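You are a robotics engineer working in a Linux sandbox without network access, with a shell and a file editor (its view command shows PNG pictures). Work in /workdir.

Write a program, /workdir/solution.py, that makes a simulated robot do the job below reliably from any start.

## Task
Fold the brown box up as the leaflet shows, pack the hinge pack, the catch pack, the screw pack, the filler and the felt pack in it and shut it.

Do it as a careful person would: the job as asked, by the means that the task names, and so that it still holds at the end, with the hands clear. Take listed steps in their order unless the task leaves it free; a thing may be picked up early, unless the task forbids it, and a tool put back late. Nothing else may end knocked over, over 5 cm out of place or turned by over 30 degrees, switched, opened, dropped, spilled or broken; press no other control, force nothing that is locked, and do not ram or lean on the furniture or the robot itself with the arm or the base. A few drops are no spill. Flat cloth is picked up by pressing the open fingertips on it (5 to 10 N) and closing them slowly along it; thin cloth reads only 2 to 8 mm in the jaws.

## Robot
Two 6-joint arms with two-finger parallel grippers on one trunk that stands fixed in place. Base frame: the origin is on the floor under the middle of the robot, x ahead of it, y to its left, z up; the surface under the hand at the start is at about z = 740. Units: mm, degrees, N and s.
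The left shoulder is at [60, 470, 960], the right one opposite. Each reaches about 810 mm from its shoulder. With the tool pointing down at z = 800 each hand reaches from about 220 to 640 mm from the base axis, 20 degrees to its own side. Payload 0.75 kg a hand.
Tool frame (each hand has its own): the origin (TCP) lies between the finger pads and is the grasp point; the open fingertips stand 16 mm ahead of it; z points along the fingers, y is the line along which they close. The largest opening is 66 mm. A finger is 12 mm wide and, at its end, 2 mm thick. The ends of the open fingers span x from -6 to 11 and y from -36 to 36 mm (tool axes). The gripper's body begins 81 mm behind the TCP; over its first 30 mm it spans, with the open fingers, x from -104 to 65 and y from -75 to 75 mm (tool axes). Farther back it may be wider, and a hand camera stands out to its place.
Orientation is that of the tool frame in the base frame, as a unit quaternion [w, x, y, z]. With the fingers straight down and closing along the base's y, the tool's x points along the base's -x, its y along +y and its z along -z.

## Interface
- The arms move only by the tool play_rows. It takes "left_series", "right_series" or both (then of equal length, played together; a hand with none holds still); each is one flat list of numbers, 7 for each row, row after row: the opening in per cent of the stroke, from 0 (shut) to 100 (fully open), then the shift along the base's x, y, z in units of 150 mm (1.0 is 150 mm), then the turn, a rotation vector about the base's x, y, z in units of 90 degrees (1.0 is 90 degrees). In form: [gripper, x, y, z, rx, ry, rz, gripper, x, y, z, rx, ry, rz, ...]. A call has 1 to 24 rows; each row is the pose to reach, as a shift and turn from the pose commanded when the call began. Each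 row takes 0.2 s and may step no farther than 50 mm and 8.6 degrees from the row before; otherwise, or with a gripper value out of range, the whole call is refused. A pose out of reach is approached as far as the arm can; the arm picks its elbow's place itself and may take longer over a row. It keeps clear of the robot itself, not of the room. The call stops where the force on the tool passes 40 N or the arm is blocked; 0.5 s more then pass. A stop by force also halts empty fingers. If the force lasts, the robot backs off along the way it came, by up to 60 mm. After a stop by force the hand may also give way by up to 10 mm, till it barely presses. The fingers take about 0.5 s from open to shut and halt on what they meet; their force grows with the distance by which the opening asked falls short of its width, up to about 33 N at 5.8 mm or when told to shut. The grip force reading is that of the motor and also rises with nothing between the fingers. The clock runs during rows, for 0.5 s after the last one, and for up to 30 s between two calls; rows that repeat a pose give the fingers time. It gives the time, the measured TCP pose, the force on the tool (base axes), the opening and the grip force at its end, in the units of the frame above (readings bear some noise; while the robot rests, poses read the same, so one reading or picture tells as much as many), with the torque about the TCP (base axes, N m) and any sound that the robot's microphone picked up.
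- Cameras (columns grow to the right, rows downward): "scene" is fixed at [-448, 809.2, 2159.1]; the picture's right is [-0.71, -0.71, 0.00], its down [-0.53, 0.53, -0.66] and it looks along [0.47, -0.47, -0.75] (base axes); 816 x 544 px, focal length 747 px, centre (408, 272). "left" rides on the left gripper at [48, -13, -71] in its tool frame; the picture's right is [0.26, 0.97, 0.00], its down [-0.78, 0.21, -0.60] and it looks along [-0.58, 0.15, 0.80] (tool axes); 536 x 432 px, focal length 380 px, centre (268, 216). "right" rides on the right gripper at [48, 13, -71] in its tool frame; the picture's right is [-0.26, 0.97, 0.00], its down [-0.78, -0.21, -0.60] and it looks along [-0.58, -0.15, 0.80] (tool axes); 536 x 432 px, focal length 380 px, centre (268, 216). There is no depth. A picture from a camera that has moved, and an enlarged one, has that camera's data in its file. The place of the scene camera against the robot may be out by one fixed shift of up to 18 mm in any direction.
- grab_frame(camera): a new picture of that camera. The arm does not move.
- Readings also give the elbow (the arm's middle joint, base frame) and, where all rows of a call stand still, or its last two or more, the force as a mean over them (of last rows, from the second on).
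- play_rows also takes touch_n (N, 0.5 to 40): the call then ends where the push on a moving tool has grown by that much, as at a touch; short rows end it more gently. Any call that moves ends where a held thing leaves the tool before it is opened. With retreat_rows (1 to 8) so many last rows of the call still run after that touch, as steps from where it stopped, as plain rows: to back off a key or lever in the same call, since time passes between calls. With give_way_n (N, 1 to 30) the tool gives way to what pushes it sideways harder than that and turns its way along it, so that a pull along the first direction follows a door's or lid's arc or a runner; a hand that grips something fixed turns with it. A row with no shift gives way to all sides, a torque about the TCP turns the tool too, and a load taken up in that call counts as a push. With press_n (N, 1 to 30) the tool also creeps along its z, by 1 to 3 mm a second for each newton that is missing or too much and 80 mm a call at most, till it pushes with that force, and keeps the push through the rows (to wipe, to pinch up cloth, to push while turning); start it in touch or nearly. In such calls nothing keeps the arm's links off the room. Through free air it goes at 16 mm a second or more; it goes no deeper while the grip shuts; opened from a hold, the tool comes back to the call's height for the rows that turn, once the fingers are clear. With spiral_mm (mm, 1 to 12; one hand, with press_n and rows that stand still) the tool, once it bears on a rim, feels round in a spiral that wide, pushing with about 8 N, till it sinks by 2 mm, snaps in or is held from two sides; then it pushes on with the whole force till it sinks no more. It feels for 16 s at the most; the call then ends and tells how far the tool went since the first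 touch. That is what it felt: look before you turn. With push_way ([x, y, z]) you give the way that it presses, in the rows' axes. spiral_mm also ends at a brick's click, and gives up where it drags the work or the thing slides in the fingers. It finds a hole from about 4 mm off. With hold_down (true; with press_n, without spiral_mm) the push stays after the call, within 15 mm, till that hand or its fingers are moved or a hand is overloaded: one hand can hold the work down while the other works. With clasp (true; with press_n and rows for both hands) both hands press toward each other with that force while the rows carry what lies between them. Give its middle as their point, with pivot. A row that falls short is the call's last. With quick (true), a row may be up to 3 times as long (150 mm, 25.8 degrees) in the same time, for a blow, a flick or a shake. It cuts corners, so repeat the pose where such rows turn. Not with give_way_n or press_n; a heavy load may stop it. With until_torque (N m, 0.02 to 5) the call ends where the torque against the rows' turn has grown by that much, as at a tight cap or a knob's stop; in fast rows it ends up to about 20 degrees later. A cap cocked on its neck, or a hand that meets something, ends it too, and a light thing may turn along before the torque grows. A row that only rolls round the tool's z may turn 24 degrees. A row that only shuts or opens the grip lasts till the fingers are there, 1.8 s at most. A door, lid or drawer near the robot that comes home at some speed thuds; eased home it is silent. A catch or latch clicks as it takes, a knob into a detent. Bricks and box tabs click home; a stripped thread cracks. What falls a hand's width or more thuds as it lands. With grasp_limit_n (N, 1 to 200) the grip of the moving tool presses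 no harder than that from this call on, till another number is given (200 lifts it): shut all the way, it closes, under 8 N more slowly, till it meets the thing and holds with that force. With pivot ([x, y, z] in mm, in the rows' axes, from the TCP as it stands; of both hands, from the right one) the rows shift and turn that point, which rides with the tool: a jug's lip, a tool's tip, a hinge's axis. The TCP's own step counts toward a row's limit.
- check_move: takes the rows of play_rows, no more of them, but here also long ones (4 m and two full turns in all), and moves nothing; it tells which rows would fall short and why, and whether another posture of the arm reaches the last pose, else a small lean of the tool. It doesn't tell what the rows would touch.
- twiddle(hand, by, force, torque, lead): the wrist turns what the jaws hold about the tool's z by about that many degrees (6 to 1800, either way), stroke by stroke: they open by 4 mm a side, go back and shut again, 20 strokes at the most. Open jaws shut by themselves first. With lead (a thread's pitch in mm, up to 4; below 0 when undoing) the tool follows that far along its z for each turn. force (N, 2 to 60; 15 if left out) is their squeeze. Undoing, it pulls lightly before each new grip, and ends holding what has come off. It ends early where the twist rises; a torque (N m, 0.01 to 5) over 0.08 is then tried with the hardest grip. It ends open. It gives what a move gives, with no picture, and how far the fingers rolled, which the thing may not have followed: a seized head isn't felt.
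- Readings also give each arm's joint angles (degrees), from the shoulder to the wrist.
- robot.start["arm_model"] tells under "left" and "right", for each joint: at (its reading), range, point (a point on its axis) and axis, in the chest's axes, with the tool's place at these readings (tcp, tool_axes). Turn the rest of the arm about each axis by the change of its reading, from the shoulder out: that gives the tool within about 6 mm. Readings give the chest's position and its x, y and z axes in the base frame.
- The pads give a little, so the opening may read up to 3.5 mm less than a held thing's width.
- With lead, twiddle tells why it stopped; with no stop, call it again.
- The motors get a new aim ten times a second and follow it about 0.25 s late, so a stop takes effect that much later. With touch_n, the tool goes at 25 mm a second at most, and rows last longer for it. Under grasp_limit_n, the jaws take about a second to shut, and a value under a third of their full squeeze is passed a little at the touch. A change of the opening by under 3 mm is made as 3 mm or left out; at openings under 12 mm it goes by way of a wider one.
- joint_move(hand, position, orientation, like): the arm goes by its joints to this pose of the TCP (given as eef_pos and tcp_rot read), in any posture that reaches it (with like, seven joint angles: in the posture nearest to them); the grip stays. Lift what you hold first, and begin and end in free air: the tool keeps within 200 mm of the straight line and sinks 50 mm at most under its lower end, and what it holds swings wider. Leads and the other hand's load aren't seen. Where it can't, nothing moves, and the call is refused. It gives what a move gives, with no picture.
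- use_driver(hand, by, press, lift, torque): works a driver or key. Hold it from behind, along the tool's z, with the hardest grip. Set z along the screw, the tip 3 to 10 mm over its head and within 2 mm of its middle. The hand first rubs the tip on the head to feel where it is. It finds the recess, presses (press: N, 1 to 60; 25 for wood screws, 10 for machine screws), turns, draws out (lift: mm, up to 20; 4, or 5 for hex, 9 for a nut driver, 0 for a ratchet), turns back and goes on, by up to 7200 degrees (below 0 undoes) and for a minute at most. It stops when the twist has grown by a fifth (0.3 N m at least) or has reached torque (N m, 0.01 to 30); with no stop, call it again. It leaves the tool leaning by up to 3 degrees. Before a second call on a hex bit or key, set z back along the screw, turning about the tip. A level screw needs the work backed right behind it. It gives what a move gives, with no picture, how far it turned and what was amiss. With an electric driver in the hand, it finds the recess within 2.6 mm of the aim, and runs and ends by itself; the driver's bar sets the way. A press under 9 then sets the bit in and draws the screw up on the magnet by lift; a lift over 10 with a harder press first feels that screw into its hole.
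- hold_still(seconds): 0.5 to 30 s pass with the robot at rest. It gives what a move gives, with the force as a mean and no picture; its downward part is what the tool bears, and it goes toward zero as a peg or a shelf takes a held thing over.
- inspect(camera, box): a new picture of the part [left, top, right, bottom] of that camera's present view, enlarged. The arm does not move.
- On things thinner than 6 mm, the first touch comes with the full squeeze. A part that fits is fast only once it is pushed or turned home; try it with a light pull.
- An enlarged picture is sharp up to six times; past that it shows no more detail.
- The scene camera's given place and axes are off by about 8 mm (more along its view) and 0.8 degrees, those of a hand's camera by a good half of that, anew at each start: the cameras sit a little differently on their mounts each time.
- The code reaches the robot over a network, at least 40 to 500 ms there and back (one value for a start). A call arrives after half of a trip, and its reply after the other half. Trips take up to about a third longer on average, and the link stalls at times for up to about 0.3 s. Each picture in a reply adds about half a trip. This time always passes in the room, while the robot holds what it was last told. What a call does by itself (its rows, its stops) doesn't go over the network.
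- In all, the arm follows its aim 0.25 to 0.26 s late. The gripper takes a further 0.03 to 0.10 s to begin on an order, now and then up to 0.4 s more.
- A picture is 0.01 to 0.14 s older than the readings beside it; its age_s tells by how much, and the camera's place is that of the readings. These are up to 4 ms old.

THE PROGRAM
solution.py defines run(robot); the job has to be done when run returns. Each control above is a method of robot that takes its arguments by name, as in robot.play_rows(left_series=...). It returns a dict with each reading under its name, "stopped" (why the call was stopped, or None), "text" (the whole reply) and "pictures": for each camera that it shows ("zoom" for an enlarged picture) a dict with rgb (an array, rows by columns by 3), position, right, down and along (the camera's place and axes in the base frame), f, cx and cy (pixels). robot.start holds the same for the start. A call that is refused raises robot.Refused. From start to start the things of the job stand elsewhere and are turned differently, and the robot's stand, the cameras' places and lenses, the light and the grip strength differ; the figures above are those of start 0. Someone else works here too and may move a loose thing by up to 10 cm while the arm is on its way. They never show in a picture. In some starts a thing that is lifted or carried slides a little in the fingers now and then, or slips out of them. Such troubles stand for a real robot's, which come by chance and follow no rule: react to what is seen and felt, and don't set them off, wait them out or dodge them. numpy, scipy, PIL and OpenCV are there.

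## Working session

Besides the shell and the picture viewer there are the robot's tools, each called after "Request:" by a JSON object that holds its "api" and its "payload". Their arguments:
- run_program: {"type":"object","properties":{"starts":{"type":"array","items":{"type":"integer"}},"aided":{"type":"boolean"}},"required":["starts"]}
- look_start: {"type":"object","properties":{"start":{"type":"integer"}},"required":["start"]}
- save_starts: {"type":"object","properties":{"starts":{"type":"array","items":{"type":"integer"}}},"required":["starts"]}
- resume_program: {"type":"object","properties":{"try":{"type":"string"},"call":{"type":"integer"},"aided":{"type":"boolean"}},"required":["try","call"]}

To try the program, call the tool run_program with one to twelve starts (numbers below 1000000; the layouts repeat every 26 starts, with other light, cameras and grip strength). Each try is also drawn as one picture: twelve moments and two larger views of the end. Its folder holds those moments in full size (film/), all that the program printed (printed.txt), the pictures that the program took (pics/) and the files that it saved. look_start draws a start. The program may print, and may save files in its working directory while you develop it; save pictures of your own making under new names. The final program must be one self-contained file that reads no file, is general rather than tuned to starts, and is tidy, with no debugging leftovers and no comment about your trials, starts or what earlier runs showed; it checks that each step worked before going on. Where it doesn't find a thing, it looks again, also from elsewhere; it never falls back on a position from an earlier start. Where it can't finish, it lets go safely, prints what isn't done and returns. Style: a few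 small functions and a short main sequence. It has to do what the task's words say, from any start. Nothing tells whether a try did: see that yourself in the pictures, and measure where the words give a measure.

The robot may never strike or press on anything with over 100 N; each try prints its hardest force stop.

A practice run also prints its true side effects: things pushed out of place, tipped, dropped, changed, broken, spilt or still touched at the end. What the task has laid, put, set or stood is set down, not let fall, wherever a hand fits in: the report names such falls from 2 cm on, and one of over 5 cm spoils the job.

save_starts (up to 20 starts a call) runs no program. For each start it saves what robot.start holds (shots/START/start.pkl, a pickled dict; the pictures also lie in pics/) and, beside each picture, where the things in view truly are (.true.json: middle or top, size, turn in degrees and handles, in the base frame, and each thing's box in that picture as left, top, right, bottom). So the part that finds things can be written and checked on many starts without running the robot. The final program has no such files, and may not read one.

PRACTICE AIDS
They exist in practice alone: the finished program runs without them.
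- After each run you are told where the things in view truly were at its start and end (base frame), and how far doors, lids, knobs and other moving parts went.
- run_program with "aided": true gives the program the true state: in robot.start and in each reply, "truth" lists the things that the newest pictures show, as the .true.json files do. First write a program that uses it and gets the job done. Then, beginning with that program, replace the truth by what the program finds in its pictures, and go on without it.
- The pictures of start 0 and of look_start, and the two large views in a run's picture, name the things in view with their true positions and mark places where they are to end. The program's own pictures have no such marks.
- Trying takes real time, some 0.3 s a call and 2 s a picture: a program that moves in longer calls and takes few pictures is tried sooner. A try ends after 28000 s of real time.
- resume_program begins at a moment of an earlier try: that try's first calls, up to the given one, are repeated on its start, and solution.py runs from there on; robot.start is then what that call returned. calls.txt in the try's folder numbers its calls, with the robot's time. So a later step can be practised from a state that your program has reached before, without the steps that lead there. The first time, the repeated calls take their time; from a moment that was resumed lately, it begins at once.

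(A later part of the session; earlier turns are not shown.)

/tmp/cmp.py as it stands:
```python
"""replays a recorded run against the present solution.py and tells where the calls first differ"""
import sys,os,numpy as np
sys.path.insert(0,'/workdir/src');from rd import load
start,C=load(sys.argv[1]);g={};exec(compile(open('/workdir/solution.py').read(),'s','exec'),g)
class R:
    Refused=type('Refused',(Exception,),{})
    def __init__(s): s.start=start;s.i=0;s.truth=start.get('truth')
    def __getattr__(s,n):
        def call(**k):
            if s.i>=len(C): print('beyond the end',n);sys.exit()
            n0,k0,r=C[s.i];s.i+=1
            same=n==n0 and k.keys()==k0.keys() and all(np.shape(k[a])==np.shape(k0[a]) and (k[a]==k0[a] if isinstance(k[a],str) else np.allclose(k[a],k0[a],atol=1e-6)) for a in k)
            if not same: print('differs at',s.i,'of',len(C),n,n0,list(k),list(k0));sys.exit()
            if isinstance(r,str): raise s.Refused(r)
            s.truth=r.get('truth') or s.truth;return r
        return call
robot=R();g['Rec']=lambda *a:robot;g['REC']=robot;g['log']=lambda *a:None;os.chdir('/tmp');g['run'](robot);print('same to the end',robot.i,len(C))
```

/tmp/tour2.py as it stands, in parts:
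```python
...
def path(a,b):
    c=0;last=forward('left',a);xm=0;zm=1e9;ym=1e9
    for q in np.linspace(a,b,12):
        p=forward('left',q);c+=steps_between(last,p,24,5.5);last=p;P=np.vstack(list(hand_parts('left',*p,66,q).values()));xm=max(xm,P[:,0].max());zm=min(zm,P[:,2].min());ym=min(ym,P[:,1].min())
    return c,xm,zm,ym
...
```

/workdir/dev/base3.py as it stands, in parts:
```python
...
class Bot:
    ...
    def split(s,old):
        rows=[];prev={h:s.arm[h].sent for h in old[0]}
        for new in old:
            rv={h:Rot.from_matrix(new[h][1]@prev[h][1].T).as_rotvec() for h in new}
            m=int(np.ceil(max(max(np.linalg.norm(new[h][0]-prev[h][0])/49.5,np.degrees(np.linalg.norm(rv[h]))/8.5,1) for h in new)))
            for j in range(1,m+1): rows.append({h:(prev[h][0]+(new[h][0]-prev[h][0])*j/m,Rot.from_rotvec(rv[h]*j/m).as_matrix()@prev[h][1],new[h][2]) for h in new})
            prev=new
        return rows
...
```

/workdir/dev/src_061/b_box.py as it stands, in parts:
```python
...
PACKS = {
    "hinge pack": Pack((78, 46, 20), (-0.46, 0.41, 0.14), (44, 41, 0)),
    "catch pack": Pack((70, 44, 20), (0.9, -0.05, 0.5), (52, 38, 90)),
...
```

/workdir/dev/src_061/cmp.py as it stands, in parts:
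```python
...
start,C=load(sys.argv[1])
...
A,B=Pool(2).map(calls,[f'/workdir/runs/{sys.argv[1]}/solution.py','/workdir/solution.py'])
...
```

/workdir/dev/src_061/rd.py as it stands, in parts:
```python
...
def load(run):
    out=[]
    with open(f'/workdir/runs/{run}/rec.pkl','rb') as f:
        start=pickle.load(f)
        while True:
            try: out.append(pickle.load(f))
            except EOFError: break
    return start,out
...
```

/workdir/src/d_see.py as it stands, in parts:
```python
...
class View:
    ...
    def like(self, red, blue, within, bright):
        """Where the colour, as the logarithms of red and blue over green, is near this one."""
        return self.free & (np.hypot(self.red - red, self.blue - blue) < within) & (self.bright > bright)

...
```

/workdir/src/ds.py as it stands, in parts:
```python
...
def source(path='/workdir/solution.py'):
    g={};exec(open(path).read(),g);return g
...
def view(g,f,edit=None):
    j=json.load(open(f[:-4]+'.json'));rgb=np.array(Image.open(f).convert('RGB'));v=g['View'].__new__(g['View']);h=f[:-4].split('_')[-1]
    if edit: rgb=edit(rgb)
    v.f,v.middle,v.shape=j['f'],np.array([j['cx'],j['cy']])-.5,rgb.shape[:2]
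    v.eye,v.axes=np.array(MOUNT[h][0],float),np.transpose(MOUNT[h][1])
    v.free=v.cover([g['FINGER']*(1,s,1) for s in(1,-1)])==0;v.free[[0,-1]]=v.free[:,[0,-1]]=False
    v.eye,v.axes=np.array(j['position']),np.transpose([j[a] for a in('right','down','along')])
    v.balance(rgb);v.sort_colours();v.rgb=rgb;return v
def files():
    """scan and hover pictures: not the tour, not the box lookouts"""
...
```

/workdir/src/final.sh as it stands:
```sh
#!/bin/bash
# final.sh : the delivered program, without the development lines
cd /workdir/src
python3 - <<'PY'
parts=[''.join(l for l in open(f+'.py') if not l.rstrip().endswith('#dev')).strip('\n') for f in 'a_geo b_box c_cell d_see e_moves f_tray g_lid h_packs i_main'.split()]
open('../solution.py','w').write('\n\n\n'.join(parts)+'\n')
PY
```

```bash
cd /workdir/src && cat > ds6.py <<'EOF'
"""hinge-pack colour variants on real and degraded pictures"""
from ds import *
import random
g=source();R=pickle.load(open('/workdir/dev/ds1.pkl','rb'));np.set_printoptions(suppress=True,precision=2,linewidth=200)
random.seed(1)
pos=[r for r in R if r[1]=='hinge pack' and r[2]>.81];pos=random.sample(pos,110)
import collections
best=collections.defaultdict(float)
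for r in R:
    if r[1]=='hinge pack': best[r[0]]=r[2]
neg=random.sample([f for f in files() if best[f]<.5],150)
F193=sorted(glob.glob('/workdir/runs/063_start193/pics/*_left.png'))[11:]
def degrade(rgb):
    x=cv2.GaussianBlur(rgb.astype(np.float32),(0,0),.9);m=x.mean(2,keepdims=True);return np.uint8(np.clip(m+(x-m)*.8,0,255))
VAR=[((-.46,.41,.14),.17),((-.43,.40,.15),.17),((-.43,.40,.17),.17),((-.43,.40,.19),.17),((-.46,.41,.14),.12),((-.43,.40,.15),.12),((-.43,.40,.17),.12),((-.43,.40,.17),.09)]
def one(a):
    f,e=a;v=view(g,f,degrade if e else None);out=[]
    for c,t in VAR:
        g['PACKS']['hinge pack']=g['PACKS']['hinge pack']._replace(colour=c);v.table=v.like(-.22,.22,t,50)
        fit,pose=g['fit_pack'](v,'hinge pack');out.append((fit,*pose))
    return out
if __name__=='__main__':
    with Pool(2) as p:
        A=np.array(p.map(one,[(r[0],0) for r in pos]));B=np.array(p.map(one,[(r[0],1) for r in pos]));C=np.array(p.map(one,[(f,0) for f in F193]));N=np.array(p.map(one,[(f,0) for f in neg]))
    for k,x in enumerate(VAR):
        print(x,'real',np.percentile(A[:,k,0],[0,5,50]),'degraded',np.percentile(B[:,k,0],[5,25,50]),'193',C[:,k,0],'neg',np.sort(N[:,k,0])[-3:],'shift',np.percentile(np.hypot(*(A[:,k,1:3]-A[:,0,1:3]).T),[50,95,100]))
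EOF
time python3 ds6.py
```

```text
((-0.46, 0.41, 0.14), 0.17) real [0.82 0.85 0.92] degraded [0.64 0.7  0.77] 193 [0.79 0.8  0.   0.78 0.5  0.   0.  ] neg [0.27 0.44 0.78] shift [0. 0. 0.]
((-0.43, 0.4, 0.15), 0.17) real [0.87 0.89 0.94] degraded [0.73 0.81 0.87] 193 [0.89 0.88 0.   0.88 0.52 0.   0.  ] neg [0.28 0.45 0.88] shift [0.77 2.36 2.85]
((-0.43, 0.4, 0.17), 0.17) real [0.88 0.89 0.95] degraded [0.78 0.86 0.9 ] 193 [0.97 0.91 0.   0.9  0.53 0.   0.  ] neg [0.28 0.46 0.9 ] shift [1.09 3.12 3.57]
((-0.43, 0.4, 0.19), 0.17) real [0.87 0.9  0.95] degraded [0.83 0.89 0.92] 193 [0.97 0.95 0.   0.92 0.54 0.   0.  ] neg [0.29 0.46 0.92] shift [1.34 3.43 3.93]
((-0.46, 0.41, 0.14), 0.12) real [0.84 0.88 0.94] degraded [0.76 0.8  0.86] 193 [0.88 0.89 0.   0.88 0.52 0.   0.  ] neg [0.28 0.45 0.88] shift [0.73 2.34 2.73]
((-0.43, 0.4, 0.15), 0.12) real [0.88 0.89 0.95] degraded [0.78 0.84 0.89] 193 [0.92 0.91 0.   0.91 0.52 0.   0.  ] neg [0.29 0.45 0.91] shift [0.92 2.83 3.15]
((-0.43, 0.4, 0.17), 0.12) real [0.88 0.89 0.95] degraded [0.81 0.88 0.91] 193 [0.97 0.92 0.   0.92 0.53 0.   0.  ] neg [0.29 0.46 0.92] shift [1.09 3.12 3.57]
((-0.43, 0.4, 0.17), 0.09) real [0.88 0.9  0.95] degraded [0.84 0.89 0.93] 193 [0.98 0.95 0.   0.94 0.54 0.   0.  ] neg [0.29 0.46 0.94] shift [1.35 3.28 4.1 ]
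real	4m28.230s
user	8m33.440s
sys	0m2.867s
```

```bash
cd /workdir/src && cat > ds7.py <<'EOF'
"""all packs on real and degraded pictures, by colour variants"""
from ds import *
import random
g=source();R=pickle.load(open('/workdir/dev/ds1.pkl','rb'));np.set_printoptions(suppress=True,precision=2,linewidth=200)
random.seed(2)
def degrade(rgb):
    x=cv2.GaussianBlur(rgb.astype(np.float32),(0,0),.9);m=x.mean(2,keepdims=True);return np.uint8(np.clip(m+(x-m)*.8,0,255))
VAR={'catch pack':[(0.9,-0.05,0.5),(0.8,-0.05,0.5)],'screw pack':[(0.2,-1.1,0.5),(0.2,-1.0,0.5),(0.15,-1.0,0.5)],
'filler':[(-0.33,-0.15,0.16),(-0.3,-0.15,0.16),(-0.3,-0.15,0.18)],'felt pack':[(-0.5,-0.25,0.24),(-0.46,-0.25,0.24)]}
def one(a):
    n,f,e=a;v=view(g,f,degrade if e else None);out=[]
    for c in VAR[n]:
        g['PACKS'][n]=g['PACKS'][n]._replace(colour=c)
        fit,pose=g['fit_pack'](v,n);out.append((fit,*pose))
    return out
if __name__=='__main__':
  for n in VAR:
    pos=random.sample([r for r in R if r[1]==n and r[2]>.81],70);F193=sorted(glob.glob('/workdir/runs/063_start193/pics/*_left.png'))[11:]
    with Pool(2) as p:
        A=np.array(p.map(one,[(n,r[0],0) for r in pos]));B=np.array(p.map(one,[(n,r[0],1) for r in pos]));C=np.array(p.map(one,[(n,f,0) for f in F193]))
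    for k,x in enumerate(VAR[n]):
        print(n,x,'real',np.percentile(A[:,k,0],[0,5,50]),'degraded',np.percentile(B[:,k,0],[5,25,50]),'193',C[:,k,0],'shift',np.percentile(np.hypot(*(A[:,k,1:3]-A[:,0,1:3]).T),[50,95,100]))
EOF
time python3 ds7.py; cat cmp.py; grep -h "hinge pack" ../runs/061_start1{05,06,07,08}/log.txt | grep -v STEP | grep -v carry | head -30
```

```text
catch pack (0.9, -0.05, 0.5) real [0.81 0.83 0.91] degraded [0.83 0.87 0.91] 193 [0 0 0 0 0 0 0] shift [0. 0. 0.]
catch pack (0.8, -0.05, 0.5) real [0.81 0.83 0.91] degraded [0.83 0.87 0.91] 193 [0 0 0 0 0 0 0] shift [0.26 0.72 1.32]
screw pack (0.2, -1.1, 0.5) real [0.81 0.86 0.92] degraded [0.83 0.88 0.9 ] 193 [0.85 0.84 0.   0.83 0.71 0.   0.  ] shift [0. 0. 0.]
screw pack (0.2, -1.0, 0.5) real [0.81 0.86 0.92] degraded [0.85 0.89 0.92] 193 [0.85 0.85 0.   0.83 0.72 0.   0.  ] shift [0.32 1.31 1.89]
screw pack (0.15, -1.0, 0.5) real [0.81 0.86 0.92] degraded [0.85 0.89 0.92] 193 [0.85 0.85 0.   0.83 0.71 0.   0.76] shift [0.35 1.31 1.89]
filler (-0.33, -0.15, 0.16) real [0.83 0.85 0.95] degraded [0.86 0.92 0.96] 193 [0. 0. 0. 0. 0. 0. 0.] shift [0. 0. 0.]
filler (-0.3, -0.15, 0.16) real [0.82 0.86 0.95] degraded [0.85 0.93 0.96] 193 [0. 0. 0. 0. 0. 0. 0.] shift [0.21 0.58 1.28]
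filler (-0.3, -0.15, 0.18) real [0.83 0.85 0.95] degraded [0.86 0.93 0.96] 193 [0.76 0.   0.   0.78 0.   0.   0.  ] shift [0.24 0.69 1.21]
felt pack (-0.5, -0.25, 0.24) real [0.81 0.87 0.95] degraded [0.84 0.93 0.95] 193 [0 0 0 0 0 0 0] shift [0. 0. 0.]
felt pack (-0.46, -0.25, 0.24) real [0.82 0.87 0.95] degraded [0.85 0.94 0.95] 193 [0 0 0 0 0 0 0] shift [0.25 0.74 1.07]
"""replays a recorded run against its own program and the present solution.py and tells where their calls differ"""
import sys,os,numpy as np
sys.path.insert(0,'/workdir/src');from rd import load
from multiprocessing import Pool
start,C=load(sys.argv[1])
def calls(path):
    g={};exec(compile(open(path).read(),'s','exec'),g);out=[]
    class R:
        Refused=type('Refused',(Exception,),{})
        def __init__(s): s.start=start;s.i=0;s.truth=start.get('truth')
        def __getattr__(s,n):
            def call(**k):
                out.append((n,k))
                if s.i>=len(C) or C[s.i][0]!=n: sys.exit()
                r=C[s.i][2];s.i+=1
                if isinstance(r,str): raise s.Refused(r)
                s.truth=r.get('truth') or s.truth;return r
            return call
    robot=R();g['Rec']=lambda *a:robot;g['REC']=robot;g['log']=g['print']=lambda *a:None;os.chdir('/tmp')
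    try: g['run'](robot)
    except SystemExit: pass
    return out
A,B=Pool(2).map(calls,[f'/workdir/runs/{sys.argv[1]}/solution.py','/workdir/solution.py'])
same=lambda n,k,n0,k0:n==n0 and k.keys()==k0.keys() and all(np.shape(k[a])==np.shape(k0[a]) and (k[a]==k0[a] if isinstance(k[a],str) else np.allclose(k[a],k0[a],atol=1e-6)) for a in k)
print(len(C),len(A),len(B),'differ:',[i+1 for i,(a,b) in enumerate(zip(A,B)) if not same(*a,*b)][:30])
69 pack hinge pack [358.8 291.6 128.8] [354.0, 287.0, 750.0] 129.0 0
84 pack hinge pack [360.8 289.6 128.8] [354.0, 287.0, 750.0] 129.0 0
587 pack hinge pack [414.7 379.6 100. ] [410.0, 377.0, 750.0] 100.0 0
590 TROUBLE pack the hinge pack the hinge pack is not between the fingers
605 pack hinge pack [441.3 294.9 100.6] [436.0, 290.0, 750.0] 100.0 0
608 pack hinge pack [441.8 292.6 100. ] [436.0, 290.0, 750.0] 100.0 0
69 pack hinge pack [291.5 430.  186.2] [289.0, 433.0, 750.0] 8.0 0
592 pack hinge pack [295.2 430.7 187.5] [289.0, 433.0, 750.0] 8.0 0
69 pack hinge pack [336.3 323.8 161.9] [336.0, 322.0, 750.0] -19.0 0
87 pack hinge pack [338.7 322.5 161.2] [336.0, 322.0, 750.0] -19.0 0
669 pack hinge pack [400.8 378.8  99.4] [401.0, 381.0, 750.0] -81.0 0
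69 pack hinge pack [688.7 286.2 167.5] [683.0, 285.0, 750.0] -14.0 0
102 pack hinge pack [687.6 283.8 166.2] [683.0, 285.0, 750.0] -14.0 0
581 pack hinge pack [533.4 382.7  99.4] [529.0, 383.0, 750.0] -81.0 0
real	3m14.345s
user	6m7.345s
sys	0m4.447s
```

```bash
cd /workdir/src && cat > ds8.py <<'EOF'
"""hinge pose against the truth, by colour variant, replaying aided runs up to the end of make_room"""
import sys,os,glob,numpy as np
sys.path.insert(0,'/workdir/src');from rd import load
from multiprocessing import Pool
VAR=[(-.46,.41,.14),(-.43,.40,.15),(-.43,.40,.17),(-.43,.40,.19)]
def one(run):
    start,C=load(run);g={};exec(compile(open(f'/workdir/runs/{run}/solution.py').read(),'s','exec'),g);out=[];box={}
    class R:
        Refused=type('Refused',(Exception,),{})
        def __init__(s): s.start=start;s.i=0;s.truth=start.get('truth')
        def __getattr__(s,n):
            def call(**k):
                if s.i>=len(C) or C[s.i][0]!=n: sys.exit()
                r=C[s.i][2];s.i+=1
                if isinstance(r,str): raise s.Refused(r)
                s.truth=r.get('truth') or s.truth;return r
            return call
    robot=R();g['Rec']=lambda *a:robot;g['REC']=robot;g['print']=lambda *a:None;os.chdir('/tmp')
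    old=g['spot_packs'];P=g['PACKS'];keep=P['hinge pack']
    def spot(v):
        r=old(v)
        if 'hinge pack' in r:
            box['e']=[];box['d']=np.linalg.norm(v.eye-(*r['hinge pack'][:2],750))
            for c in VAR:
                P['hinge pack']=keep._replace(colour=c);box['e'].append(g['fit_pack'](v,'hinge pack')[1])
            P['hinge pack']=keep;box['eye']=v.eye
        return r
    def log(*a):
        if len(a)>4 and a[1]=='pack' and a[2]=='hinge pack':
            t=np.array(a[4][:2]);e=np.array(box['e']);e[:,:2]-=np.array(box['e'][0][:2])-np.array(a[3][:2]);out.append((run,box['d'],np.hypot(*(e[:,:2]-t).T),np.abs((e[:,2]-a[5]+90)%180-90)))
    g['spot_packs']=spot;g['log']=log;g['fold_tray']=lambda c:sys.exit()
    try: g['run'](robot)
    except SystemExit: pass
    return out
if __name__=='__main__':
    np.set_printoptions(suppress=True,precision=1)
    O=sum(Pool(2).map(one,[d.split('/')[-1] for d in sorted(glob.glob('/workdir/runs/061_start*'))],1),[])
    for o in O: print(o[0],round(o[1]),o[2],o[3])
    for sel in (lambda d:d<230,lambda d:d>=230): print(np.mean([o[2] for o in O if sel(o[1])],0),np.mean([o[3] for o in O if sel(o[1])],0))
EOF
grep -n -A8 "def seen_pack" dev.py; time python3 ds8.py
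```

```text
21:def seen_pack(cell, name):
22-    t = things(cell).get(name, {}); log(REC.i, 'pack', name, cell.packs[name], t.get('centre'), t.get('yaw'), t.get('tilt'))
23-def zoom(cell, p, size=150):
24-    if FAKE or isinstance(cell.robot, Mirror): return
25-    c = cell.robot.grab_frame(camera='scene')['pictures']['scene'] if not hasattr(cell, 'sc') else cell.sc
26-    cell.sc = c; d = cell.place(p) - c['position']; z = d @ c['along']; x = c['cx'] + c['f'] * (d @ c['right']) / z; y = c['cy'] + c['f'] * (d @ c['down']) / z; w = size * c['f'] / z
27-    cell.robot.inspect(camera='scene', box=[int(v) for v in (max(0, x - 1.5 * w), max(0, y - w), min(816, x + 1.5 * w), min(544, y + w))])
28-class Rec:
29-    """Records every call; answers the first n calls from an earlier record when resuming."""
061_start105 405 [6.7 6.7 7.2 7.2] [0.2 0.4 1.  0.2]
061_start105 214 [7.3 7.  7.  7.1] [0.2 0.2 0.2 0.4]
061_start106 426 [3.9 3.5 3.5 3.6] [1.8 0.5 0.5 0.5]
061_start107 406 [1.8 1.5 1.4 1.5] [0.9 0.2 0.2 0.2]
061_start107 216 [2.8 1.4 1.2 1.5] [0.2 0.9 0.2 0.2]
061_start108 522 [5.9 5.  5.2 4.8] [1.5 0.9 0.2 0.2]
061_start108 211 [4.8 4.5 4.3 4.5] [0.2 0.9 0.2 0.2]
061_start109 434 [7.  6.6 6.9 6.6] [1.6 0.2 0.2 0.4]
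061_start111 418 [3.3 1.8 2.8 2.8] [2.6 0.1 0.5 0.1]
061_start113 446 [2.9 4.1 4.  3.7] [1. 1. 1. 1.]
061_start115 405 [7.  7.8 7.1 7.3] [1. 1. 1. 1.]
061_start116 401 [3.7 3.9 3.8 3.9] [0.9 1.5 1.5 1.5]
061_start116 208 [3.6 3.  2.7 3. ] [0.9 0.9 0.2 0.9]
061_start118 447 [0.8 1.6 2.  2.1] [0.5 0.5 0.5 0.5]
061_start120 421 [5.4 5.3 5.1 5.2] [2.5 0.  0.  0. ]
061_start121 428 [4.9 5.2 5.4 5.4] [0.5 0.1 0.5 0.8]
[4.6 4.  3.8 4. ] [0.4 0.7 0.2 0.4]
[4.4 4.4 4.5 4.5] [1.2 0.5 0.6 0.5]
real	1m53.460s
user	3m22.751s
sys	0m16.954s
```

```bash
cd /workdir/src && sed -i 's/Pack((78, 46, 20), (-0.46, 0.41, 0.14)/Pack((78, 46, 20), (-0.43, 0.4, 0.17)/' b_box.py && ./final.sh && cat > ds9.py <<'EOF'
"""hinge fits of the present program against the old ones, on all pack pictures"""
from ds import *
g=source();R=pickle.load(open('/workdir/dev/ds1.pkl','rb'));np.set_printoptions(suppress=True,precision=2,linewidth=200)
import collections
old=collections.defaultdict(dict)
for r in R: old[r[0]][r[1]]=(r[2],r[3])
def one(f): return g['fit_pack'](view(g,f),'hinge pack')
if __name__=='__main__':
    F=files()
    with Pool(2) as p: N=p.map(one,F,8)
    n=0
    for f,(fit,pose) in zip(F,N):
        o=old[f].get('hinge pack',(0,(0,0,0)));near=[k for k,v in old[f].items() if k!='hinge pack' and v[0]>.7 and np.hypot(*np.subtract(v[1],pose)[:2])<25]
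        n+=fit>.81
        if fit>.65 and (near or o[0]<=.81 or np.hypot(*np.subtract(o[1],pose)[:2])>6) or (o[0]>.81 and fit<=.81): print(f[14:],round(fit,2),np.array(pose),'old',round(o[0],2),np.array(o[1]),near)
    print(len(F),n)
EOF
time python3 ds9.py
```

```text
055_start11/pics/134_left.png 0.75 [414.51 388.1  135.  ] old 0.74 [414.16 387.97 135.  ] []
055_start17/pics/093_left.png 0.8 [297.66 467.01 156.25] old 0.73 [296.85 467.51 153.75] []
055_start26/pics/143_left.png 0.77 [400.36 437.85  25.  ] old 0.73 [400.98 437.07 200.  ] []
058_start32/pics/093_left.png 0.93 [362.01 329.91 178.12] old 0.78 [361.01 329.7  179.38] []
058_start32/pics/164_left.png 0.89 [361.37 329.19 177.5 ] old 0.78 [362.61 329.09 177.5 ] []
058_start32/pics/175_left.png 0.87 [363.08 329.97 179.38] old 0.75 [364.17 330.03 177.5 ] []
058_start38/pics/087_left.png 0.76 [301.97 310.56  55.62] old 0.72 [301.66 310.86  53.75] []
058_start38/pics/134_left.png 0.69 [457.89 392.34  96.88] old 0.69 [457.47 392.74  96.88] []
058_start39/pics/093_left.png 0.83 [309.8  303.66 192.5 ] old 0.8 [307.93 303.47 190.  ] []
058_start40/pics/087_left.png 0.85 [376.12 543.67  93.75] old 0.79 [378.52 543.74  91.25] []
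058_start45/pics/088_left.png 0.72 [308.63 290.6   46.88] old 0.69 [307.9  290.48  46.25] []
058_start55/pics/128_left.png 0.85 [352.02 255.76 169.38] old 0.79 [354.44 255.45 172.5 ] []
060_start52/pics/143_left.png 0.81 [408.25 441.06 210.  ] old 0.76 [406.34 439.64 206.25] []
060_start53/pics/124_left.png 0.76 [403.06 374.93 103.12] old 0.7 [402.36 379.37 103.75] []
060_start54/pics/856_left.png 0.8 [456.98  66.82 177.5 ] old 0.79 [456.7   66.75 177.5 ] []
060_start54/pics/858_right.png 0.66 [447.85  70.21 183.75] old 0.65 [447.62  70.15 185.  ] []
060_start69/pics/094_left.png 0.77 [291.94 466.37 157.5 ] old 0.73 [292.55 467.24 155.  ] []
061_start111/pics/692_left.png 0.75 [418.13 479.3  177.5 ] old 0.69 [421.47 480.88 176.25] []
061_start121/pics/093_left.png 0.85 [297.71 466.84 157.5 ] old 0.79 [297.67 467.32 155.  ] []
062_start130/pics/143_left.png 0.75 [404.45 440.14 210.  ] old 0.7 [400.36 438.29 205.  ] []
062_start143/pics/093_left.png 0.87 [304.33 307.94 192.5 ] old 0.8 [303.41 308.09 191.25] []
062_start22/pics/087_left.png 0.83 [360.03 282.55 171.25] old 0.79 [360.27 281.78 170.  ] []
063_start175/pics/087_left.png 0.65 [303.29 285.6   47.5 ] old 0.63 [302.9 285.2 227.5] []
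063_start182/pics/143_left.png 0.75 [399.37 443.67  27.5 ] old 0.73 [399.41 443.87  27.5 ] []
063_start186/pics/087_left.png 0.91 [666.18 276.34 166.25] old 0.79 [666.76 276.93 167.5 ] []
063_start193/pics/087_left.png 0.97 [422.22 380.41 130.  ] old 0 [0 0 0] []
063_start193/pics/093_left.png 0.91 [416.61 382.03 130.  ] old 0 [0 0 0] []
063_start193/pics/104_left.png 0.9 [415.86 377.28 130.  ] old 0 [0 0 0] []
963 217
real	1m10.805s
user	2m11.211s
sys	0m6.137s
```

```bash
cd /workdir && wc solution.py && sed -n 1,420p solution.py
```

```text
 1429  8655 65886 solution.py
"""Fold the brown box as its leaflet shows, pack five things in it and shut it.

Lengths are in mm, angles in degrees, forces in N. The box's frame has its origin on the table under the
middle of the base, y toward the front wall and z up. The work is done with the lid to the robot's right;
where it lies to the left, the whole robot is driven through a mirror.
"""
from collections import namedtuple
from contextlib import suppress
from itertools import product

import cv2
import numpy as np
from scipy.ndimage import map_coordinates
from scipy.spatial.transform import Rotation

TABLE = 740.0
UP = np.array([0.0, 0.0, 1.0])
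SIDE = {"left": -1, "right": 1}
OTHER = {"left": "right", "right": "left"}


class Trouble(Exception):
    """A step could not be done."""


# ---------------------------------------------------------------- geometry

def unit(v):
    return np.asarray(v, float) / np.linalg.norm(v)


def cos_sin(angle):
    return np.cos(np.radians(angle)), np.sin(np.radians(angle))


def wrap(angle, period=360):
    return (angle + period / 2) % period - period / 2


def spin(vector):
    return Rotation.from_rotvec(vector, degrees=True).as_matrix()


def rotvec(R):
    return Rotation.from_matrix(R).as_rotvec(degrees=True)


def from_quat(q):
    return Rotation.from_quat(np.roll(q, -1)).as_matrix()


def ry(angle):
    c, s = cos_sin(angle)
    return np.array([[c, 0, s], [0, 1, 0], [-s, 0, c]])


def rz(angle):
    c, s = cos_sin(angle)
    return np.array([[c, -s, 0], [s, c, 0], [0, 0, 1]])


def tool(heading, lean, roll=0):
    """Fingers that lean from straight down toward a heading; at roll 0 the camera is underneath."""
    return rz(heading) @ ry(180 - lean) @ rz(roll)


def between(a, b, share):
    """The pose that lies this share of the way from pose a to pose b."""
    return a[0] + (b[0] - a[0]) * share, spin(rotvec(b[1] @ a[1].T) * share) @ a[1]


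def steps_between(a, b, length, angle):
    """How many steps of at most this length and angle lead from pose a to pose b."""
    return max(np.linalg.norm(b[0] - a[0]) / length, np.linalg.norm(rotvec(b[1] @ a[1].T)) / angle, 1)


# ---------------------------------------------------------------- the arm's model

LIMITS = np.array([[-175, 175], [-104, 70], [25, 178], [-175, 175], [-105, 126], [-175, 175]], float)
STIFFNESS = np.array([300, 320, 420, 120, 120, 40.0])


def shoulder(hand):
    return np.array([60.0, -470.0 * SIDE[hand], 960.0])


def links(hand, q):
    """Orientation of the upper arm, the forearm, the wrist and the tool."""
    s = SIDE[hand]
    upper = rz(s * q[0]) @ ry(q[1])
    fore = upper @ ry(q[2])
    wrist = fore @ rz(s * q[3]) @ ry(q[4])
    return upper, fore, wrist, wrist @ rz(s * q[5])


def forward(hand, q):
    """The tool's pose at these joint angles."""
    upper, fore, _, R = links(hand, q)
    return shoulder(hand) + upper @ [60, 0, 300] + 300 * fore[:, 2] + 200 * R[:, 2], R


def inverse(hand, p, R, like):
    """Joint angles for a pose, in the wrist posture nearest to like; None where it is out of reach."""
    s, w = SIDE[hand], p - 200 * R[:, 2] - shoulder(hand)
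    d, upper = np.linalg.norm(w), np.hypot(60, 300)
    if d > upper + 299:
        return None
    heading = np.degrees(np.arctan2(w[1], w[0]))
    lean = np.degrees(np.arccos(w[2] / d) - np.arccos((upper ** 2 + d ** 2 - 9e4) / (2 * upper * d)))
    bend = 180 - np.degrees(np.arccos((upper ** 2 + 9e4 - d ** 2) / (600 * upper)))
    M, options = (rz(heading) @ ry(lean + bend)).T @ R, []
    for k in (1, -1):
        wrist = np.degrees([s * np.arctan2(k * M[1, 2], k * M[0, 2]), k * np.arccos(np.clip(M[2, 2], -1, 1)),
                            s * np.arctan2(k * M[2, 1], -k * M[2, 0])])
        q = np.r_[s * heading, lean - 11.31, bend + 11.31, wrist]
        if (q >= LIMITS[:, 0]).all() and (q <= LIMITS[:, 1]).all():
            options.append(q)
    return min(options, key=lambda q: np.abs(q - like).sum(), default=None)


def joint_axes(hand, q):
    """Each joint's axis, and a point on it as seen from the shoulder."""
    s, (upper, fore, wrist, _) = SIDE[hand], links(hand, q)
    elbow = upper @ [60, 0, 300]
    axes = np.array([s * UP, upper[:, 1], upper[:, 1], s * fore[:, 2], wrist[:, 1], s * wrist[:, 2]])
    return axes, np.array([0 * elbow, 0 * elbow, elbow] + 3 * [elbow + 300 * fore[:, 2]])


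def torques(hand, q, point, force):
    """Joint torques (N m) from a force at a point that is given from the shoulder."""
    axes, origins = joint_axes(hand, q)
    return (np.cross(point - origins, force) * axes).sum(1) / 1000


def sag_and_play(hand, q):
    """How far each joint sinks under the arm's weight, and how far its friction holds it back."""
    origins = joint_axes(hand, q)[1]
    elbow, wrist = origins[2], origins[3]
    load = (torques(hand, q, 0.6 * elbow, -7.85 * UP) * [0, 1, 0, 0, 0, 0]
            + torques(hand, q, 0.4 * elbow + 0.6 * wrist, -8.83 * UP) * [0, 1, 1, 0, 0, 0]
            + torques(hand, q, wrist + links(hand, q)[3] @ [-8, 0, 75], -9.32 * UP))
    return (load * [0, 0.1875, 0.137, 0.48, 0.48, 0] - [0, 0.2, 0.1, 0, 0, 0],
            np.abs(load) * [0, 0.0725, 0.055, 0, 0, 0] + [0.2, 0.6, 0.3, 0.3, 0.28, 0.25])


# ---------------------------------------------------------------- the box's model

Panel = namedtuple("Panel", "parent crease outward outline")


def both_halves(half):
    return half + [(-x, y) for x, y in half[::-1]]


def flipped(outline, s, t=1):
    return [(s * x, t * y) for x, y in outline][::s * t]


def make_panels():
    """The blank's panels, each with a point of its crease and its flat outline.

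    Sides, wings and ears carry signs in their names: s is 1 far from the robot, t is 1 at the front wall.
    """
    panels = {
        "base": Panel(None, None, None, both_halves([(101.5, -101.5), (101.5, 101.5)])),
        "front": Panel("base", (0, 101.5), (0, 1), both_halves([(103, 101.5), (103, 154.7)])),
        "top": Panel("front", (0, 154.7), (0, 1), both_halves([(99.5, 154.7), (99.5, 161.2)])),
        "inner": Panel("top", (0, 161.2), (0, 1), both_halves([(99.5, 161.2), (96.5, 212.5)])),
        "back": Panel("base", (0, -101.5), (0, -1), both_halves([(101.5, -154.6), (101.5, -101.5)])),
        "lid": Panel("back", (0, -154.6), (0, -1), both_halves([(97.5, -347.8), (97.5, -154.6)])),
        "flap": Panel("lid", (0, -347.8), (0, -1), both_halves([(80, -393), (92, -347.8)])),
    }
    side = [(101.5, -100), (155, -100), (155, 100), (101.5, 100)]
    ear = [(104.5, 98.2), (153.3, 98.2), (153.3, 139), (143.5, 158.5), (104.5, 158.5)]
    wing = [(97, -342), (142, -324.5), (142, -211), (134, -194), (125, -180), (115, -169), (105, -163.5), (97, -162)]
    for s in (1, -1):
        panels["side", s] = Panel("base", (101.5 * s, 0), (s, 0), flipped(side, s))
        panels["wing", s] = Panel("lid", (97 * s, -267), (s, 0), flipped(wing, s))
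        for t in (1, -1):
            panels["ear", s, t] = Panel(("side", s), (129 * s, 98.2 * t), (0, t), flipped(ear, s, t))
    return panels


PANELS = make_panels()


def limb(name):
    """The wall by which a panel hangs on the base."""
    return name if PANELS[name].parent in ("base", None) else limb(PANELS[name].parent)


def panel_frame(name, angles):
    """The turn and shift that take a panel from the flat blank's mid-plane to its place in the box's frame."""
    parent, crease, outward, _ = PANELS[name]
    if parent is None:
        return np.eye(3), 1.5 * UP
    R, shift = panel_frame(parent, angles)
    fold, point = spin(angles.get(name, 0) * np.cross([*outward, 0], UP)), np.array([*crease, 0])
    return R @ fold, shift + R @ (point - fold @ point)


def outside(name, x, y, angles, clear=0.0):
    """A point on a panel's outer face, or clear of it, and the direction that pushes that face in."""
    R, shift = panel_frame(name, angles)
    return R @ [x, y, -1.5 - clear] + shift, R[:, 2]


def box_solids(angles):
    """The corners of every panel."""
    for name, panel in PANELS.items():
        R, shift = panel_frame(name, angles)
        yield np.array([(x, y, z) for x, y in panel.outline for z in (-1.5, 1.5)]) @ R.T + shift


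# A pack's size, its colour (as View.like takes it) and its spot in the box (x, y, the hand's heading).
Pack = namedtuple("Pack", "size colour spot")
PACKS = {
    "hinge pack": Pack((78, 46, 20), (-0.43, 0.4, 0.17), (44, 41, 0)),
    "catch pack": Pack((70, 44, 20), (0.9, -0.05, 0.5), (52, 38, 90)),
    "screw pack": Pack((60, 40, 20), (0.2, -1.1, 0.5), (-48, 45, 0)),
    "filler": Pack((50, 50, 20), (-0.33, -0.15, 0.16), (-4, 46, 0)),
    "felt pack": Pack((56, 36, 18), (-0.5, -0.25, 0.24), (-56, 12, 90)),
}


def pack_solid(name, x, y, yaw):
    """The corners of a pack on the table. Of the round filler, whose side mirrors the table, only the top counts."""
    corners = np.array(list(product((-0.5, 0.5), (-0.5, 0.5), (0, 1))))
    if name == "filler":
        corners = np.c_[np.transpose(cos_sin(np.arange(0, 360, 18))) / 2, np.ones(20)]
    return corners * PACKS[name].size @ rz(yaw).T + (x, y, TABLE)


# ---------------------------------------------------------------- moving the arms

# A way-point: the tool's position and orientation, the fingers' gap and the force that they are to exert.
Way = namedtuple("Way", "p R gap force", defaults=(None, None, None, None))
TIP = (4, 0, 16)
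CAMERA_AXES = ("right", "down", "along")


class Arm:
    """One arm: its calibration, and the orders that bring its soft joints to a pose and make them push."""

    def __init__(self, hand, reading):
        self.hand, self.offset, self.shift, self.lens = hand, np.zeros(6), np.zeros(3), np.zeros(6)
        self.trim, self.drift = np.zeros((2, 6)), np.zeros(6)
        self.take_over(reading)

    def take_over(self, reading):
        """Go on from where the arm is, as at the start or after a stop."""
        self.q, self.sent = self.joints(reading), self.read_pose(reading)
        gap = 0 if reading[self.hand + "_finger_force"] > 2 else min(reading[self.hand + "_opening"], 66)
        self.aim = Way(*self.pose(reading), gap, np.zeros(3))

    def read_pose(self, reading):
        return np.array(reading[self.hand + "_eef_pos"]), from_quat(reading[self.hand + "_tcp_rot"])

    def joints(self, reading):
        return np.delete(reading[self.hand + "_joint angles"], 2) + self.offset

    def pose(self, reading):
        """Where the tool truly is, by the calibration."""
        q, (p, R) = self.joints(reading), self.read_pose(reading)
        (p0, R0), (p1, R1) = forward(self.hand, q - self.offset), forward(self.hand, q)
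        return p + p1 - p0 + self.shift, R1 @ R0.T @ R

    def order(self, way):
        """The pose to command for a way-point, and its joint angles."""
        q = inverse(self.hand, way.p - self.shift, way.R, self.q)
        if q is None:
            raise Trouble(f"the {self.hand} hand cannot reach {way.p.round()}")
        self.drift, self.q, self.aim = np.clip(self.drift + (q - self.q) / 0.06, -1, 1), q, way
        sag, play = sag_and_play(self.hand, q)
        push = np.degrees(torques(self.hand, q, way.p + way.R @ TIP - shoulder(self.hand), way.force) / STIFFNESS)
        trim = (self.trim[0] * (1 - self.drift) + self.trim[1] * (1 + self.drift)) / 2
        told = q - self.offset - sag + play * self.drift + push + trim
        p, R = forward(self.hand, told)
        return p + [-0.3, -0.3 * SIDE[self.hand], 0.5], R, told

    def learn(self, before, reading):
        """After a move through free air, trim each joint's order for the way that it went."""
        now = self.joints(reading)
        went, short = (now - before) * self.drift, (self.q - now) * self.drift
        for j in np.flatnonzero((np.abs(self.drift) == 1) & (went > -0.05) & ((went > 0.1) | (short > 0))):
            k = int(self.drift[j] > 0)
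            self.trim[k, j] = np.clip(self.trim[k, j] + self.q[j] - now[j], -1, 1)

    def rows(self, ways, step):
        """Way-points in full, cut into short steps; what a way-point leaves out stays as it was."""
        rows = [self.aim]
        for way in ways:
            a = rows[-1]
            b = Way(*(old if new is None else np.asarray(new, float) for new, old in zip(way, a)))
            n = int(np.ceil(max(steps_between(a, b, step, 5.5), np.linalg.norm(b.force - a.force) / 4)))
            rows += [Way(*between(a, b, i / n), b.gap, a.force + (b.force - a.force) * i / n)
                     for i in range(1, n + 1)]
        return rows[1:]


class Mirror:
    """The robot as seen in a mirror that swaps left and right."""

    def __init__(self, robot, reading):
        self.robot, self.Refused, self.start = robot, robot.Refused, self.reflect(reading)

    def __getattr__(self, tool_name):
        return lambda **arguments: self.reflect(getattr(self.robot, tool_name)(**self.reflect(arguments)))

    def reflect(self, values):
        reflected, is_picture = {}, "rgb" in values
        for key, value in values.items():
            if isinstance(value, dict):
                value = self.reflect(value)
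            elif key in ("hand", "camera"):
                value = OTHER[value]
            elif key.endswith("series"):
                value = (np.reshape(value, (-1, 7)) * (1, 1, -1, 1, -1, 1, -1)).ravel().tolist()
            elif key.endswith(("tcp_rot", "orientation")):
                value = np.multiply(value, (1, -1, 1, -1)).tolist()
            elif key.endswith(("eef_pos", "ft_force", "position")) or is_picture and key in CAMERA_AXES:
                value = np.multiply(value, (1, -1, 1)).tolist()
            hand, *rest = key.partition("_")
            reflected[key if is_picture else "".join([OTHER.get(hand, hand), *rest])] = value
        return reflected


class Cell:
    """The robot's two arms, and the box and the packs as they were last seen."""

    def __init__(self, robot):
        self.robot, self.reading, self.clicked = robot, robot.start, False
        self.arms = {hand: Arm(hand, robot.start) for hand in SIDE}
        self.centre, self.yaw, self.angles = np.array([400, 0, TABLE]), 0.0, dict.fromkeys(PANELS, 0)
        self.packs, self.views = {}, []

    def place(self, point):
        """From the box's frame to the robot's."""
        return self.centre + point @ rz(self.yaw).T

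    def at(self, point, R, tip=TIP, gap=None, force=None):
        """The way-point that puts a point of the tool at a point of the box's frame."""
        B = rz(self.yaw)
        return Way(self.place(point) - B @ R @ tip, B @ R, gap, None if force is None else B @ force)

    def where(self, hand, tip=TIP):
        """Where a point of the tool is in the box's frame."""
        p, R = self.arms[hand].pose(self.reading)
        return (p + R @ tip - self.centre) @ rz(self.yaw)

    def is_tray(self):
        """Whether the tabs have clicked and still hold the front wall up."""
        return self.clicked and self.angles["front"] > 75

    def pressing(self, hand):
        return self.reading[hand + "_ft_force"][2]

    def opening(self, hand):
        return self.reading[hand + "_opening"]

    def move(self, step=24, free=False, limit=None, **ways):
        """Play way-points for one hand or both; free says that they touch nothing, limit caps the grip."""
        rows = {hand: self.arms[hand].rows(ways[hand], step) for hand in ways}
        count = max(map(len, rows.values()))
        before = {hand: arm.joints(self.reading) for hand, arm in self.arms.items()}
        series, last = [], {hand: arm.sent for hand, arm in self.arms.items()}
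        for i in range(count):
            goal = {hand: arm.order(rows[hand][min(i, len(rows[hand]) - 1)])[:2] if hand in rows else arm.sent
                    for hand, arm in self.arms.items()}
            n = int(np.ceil(max(steps_between(last[hand], goal[hand], 49, 8.5) for hand in SIDE)))
            series += [{hand: (*between(last[hand], goal[hand], k / n), self.arms[hand].aim.gap) for hand in SIDE}
                       for k in range(1, n + 1)]
            last = goal
        for part in np.array_split(series, np.ceil(len(series) / 24)):
            self.play(part, {"grasp_limit_n": limit} if limit else {})
        for hand in ways if free else ():
            self.arms[hand].learn(before[hand], self.reading)

    def play(self, series, options):
        for hand, arm in self.arms.items():
            numbers = [(gap / 0.66, *(p - arm.sent[0]) / 150, *rotvec(R @ arm.sent[1].T) / 90)
                       for p, R, gap in (row[hand] for row in series)]
            options = {**options, hand + "_series": np.ravel(numbers).tolist()}
            arm.sent = series[-1][hand][:2]
        self.note(self.robot.play_rows(**options))

    def note(self, reading):
        """Keep a reply, listen for the tabs' click, and give the step up after a stop."""
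        self.reading = reading
        self.clicked |= "heard: click" in reading["text"]
        if reading["stopped"]:
            raise Trouble(reading["stopped"])
        if "out of reach" in reading["text"]:
            raise Trouble("a hand could not get where it was sent")

    def jump(self, hand, way):
        """Go by the joints, which also makes the commanded pose known exactly."""
        arm = self.arms[hand]
        arm.q = np.r_[arm.q[:3], 0, 70, 0]
        p, R, told = arm.order(Way(way.p, way.R, arm.aim.gap, np.zeros(3)))
        arm.sent = p, R
        self.note(self.robot.joint_move(hand=hand, position=p.tolist(), like=np.insert(told, 2, 0).tolist(),
                                        orientation=np.roll(Rotation.from_matrix(R).as_quat(), 1).tolist()))

    def settle(self, *hands, within=0.8):
        """Nudge hands in free air until they are where they were sent."""
        for _ in range(3):
            off = [self.arms[hand] for hand in hands]
            off = [arm for arm in off if np.linalg.norm(arm.aim.p - arm.pose(self.reading)[0]) > within]
            if not off:
                return
            for arm in off:
                error = arm.q - arm.joints(self.reading)
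                arm.drift = np.sign(error) * (np.abs(error) > [0.04, 0.04, 0.06, 0.15, 0.1, 0.3])
            self.move(free=True, **{arm.hand: [Way()] for arm in off})

    def bear(self, force, *hands, urge=0.0, rounds=2):
        """Correct the push of hands on the table to this force, and urge them on where they are held back."""
        arms = [self.arms[hand] for hand in hands]
        for _ in range(rounds):
```

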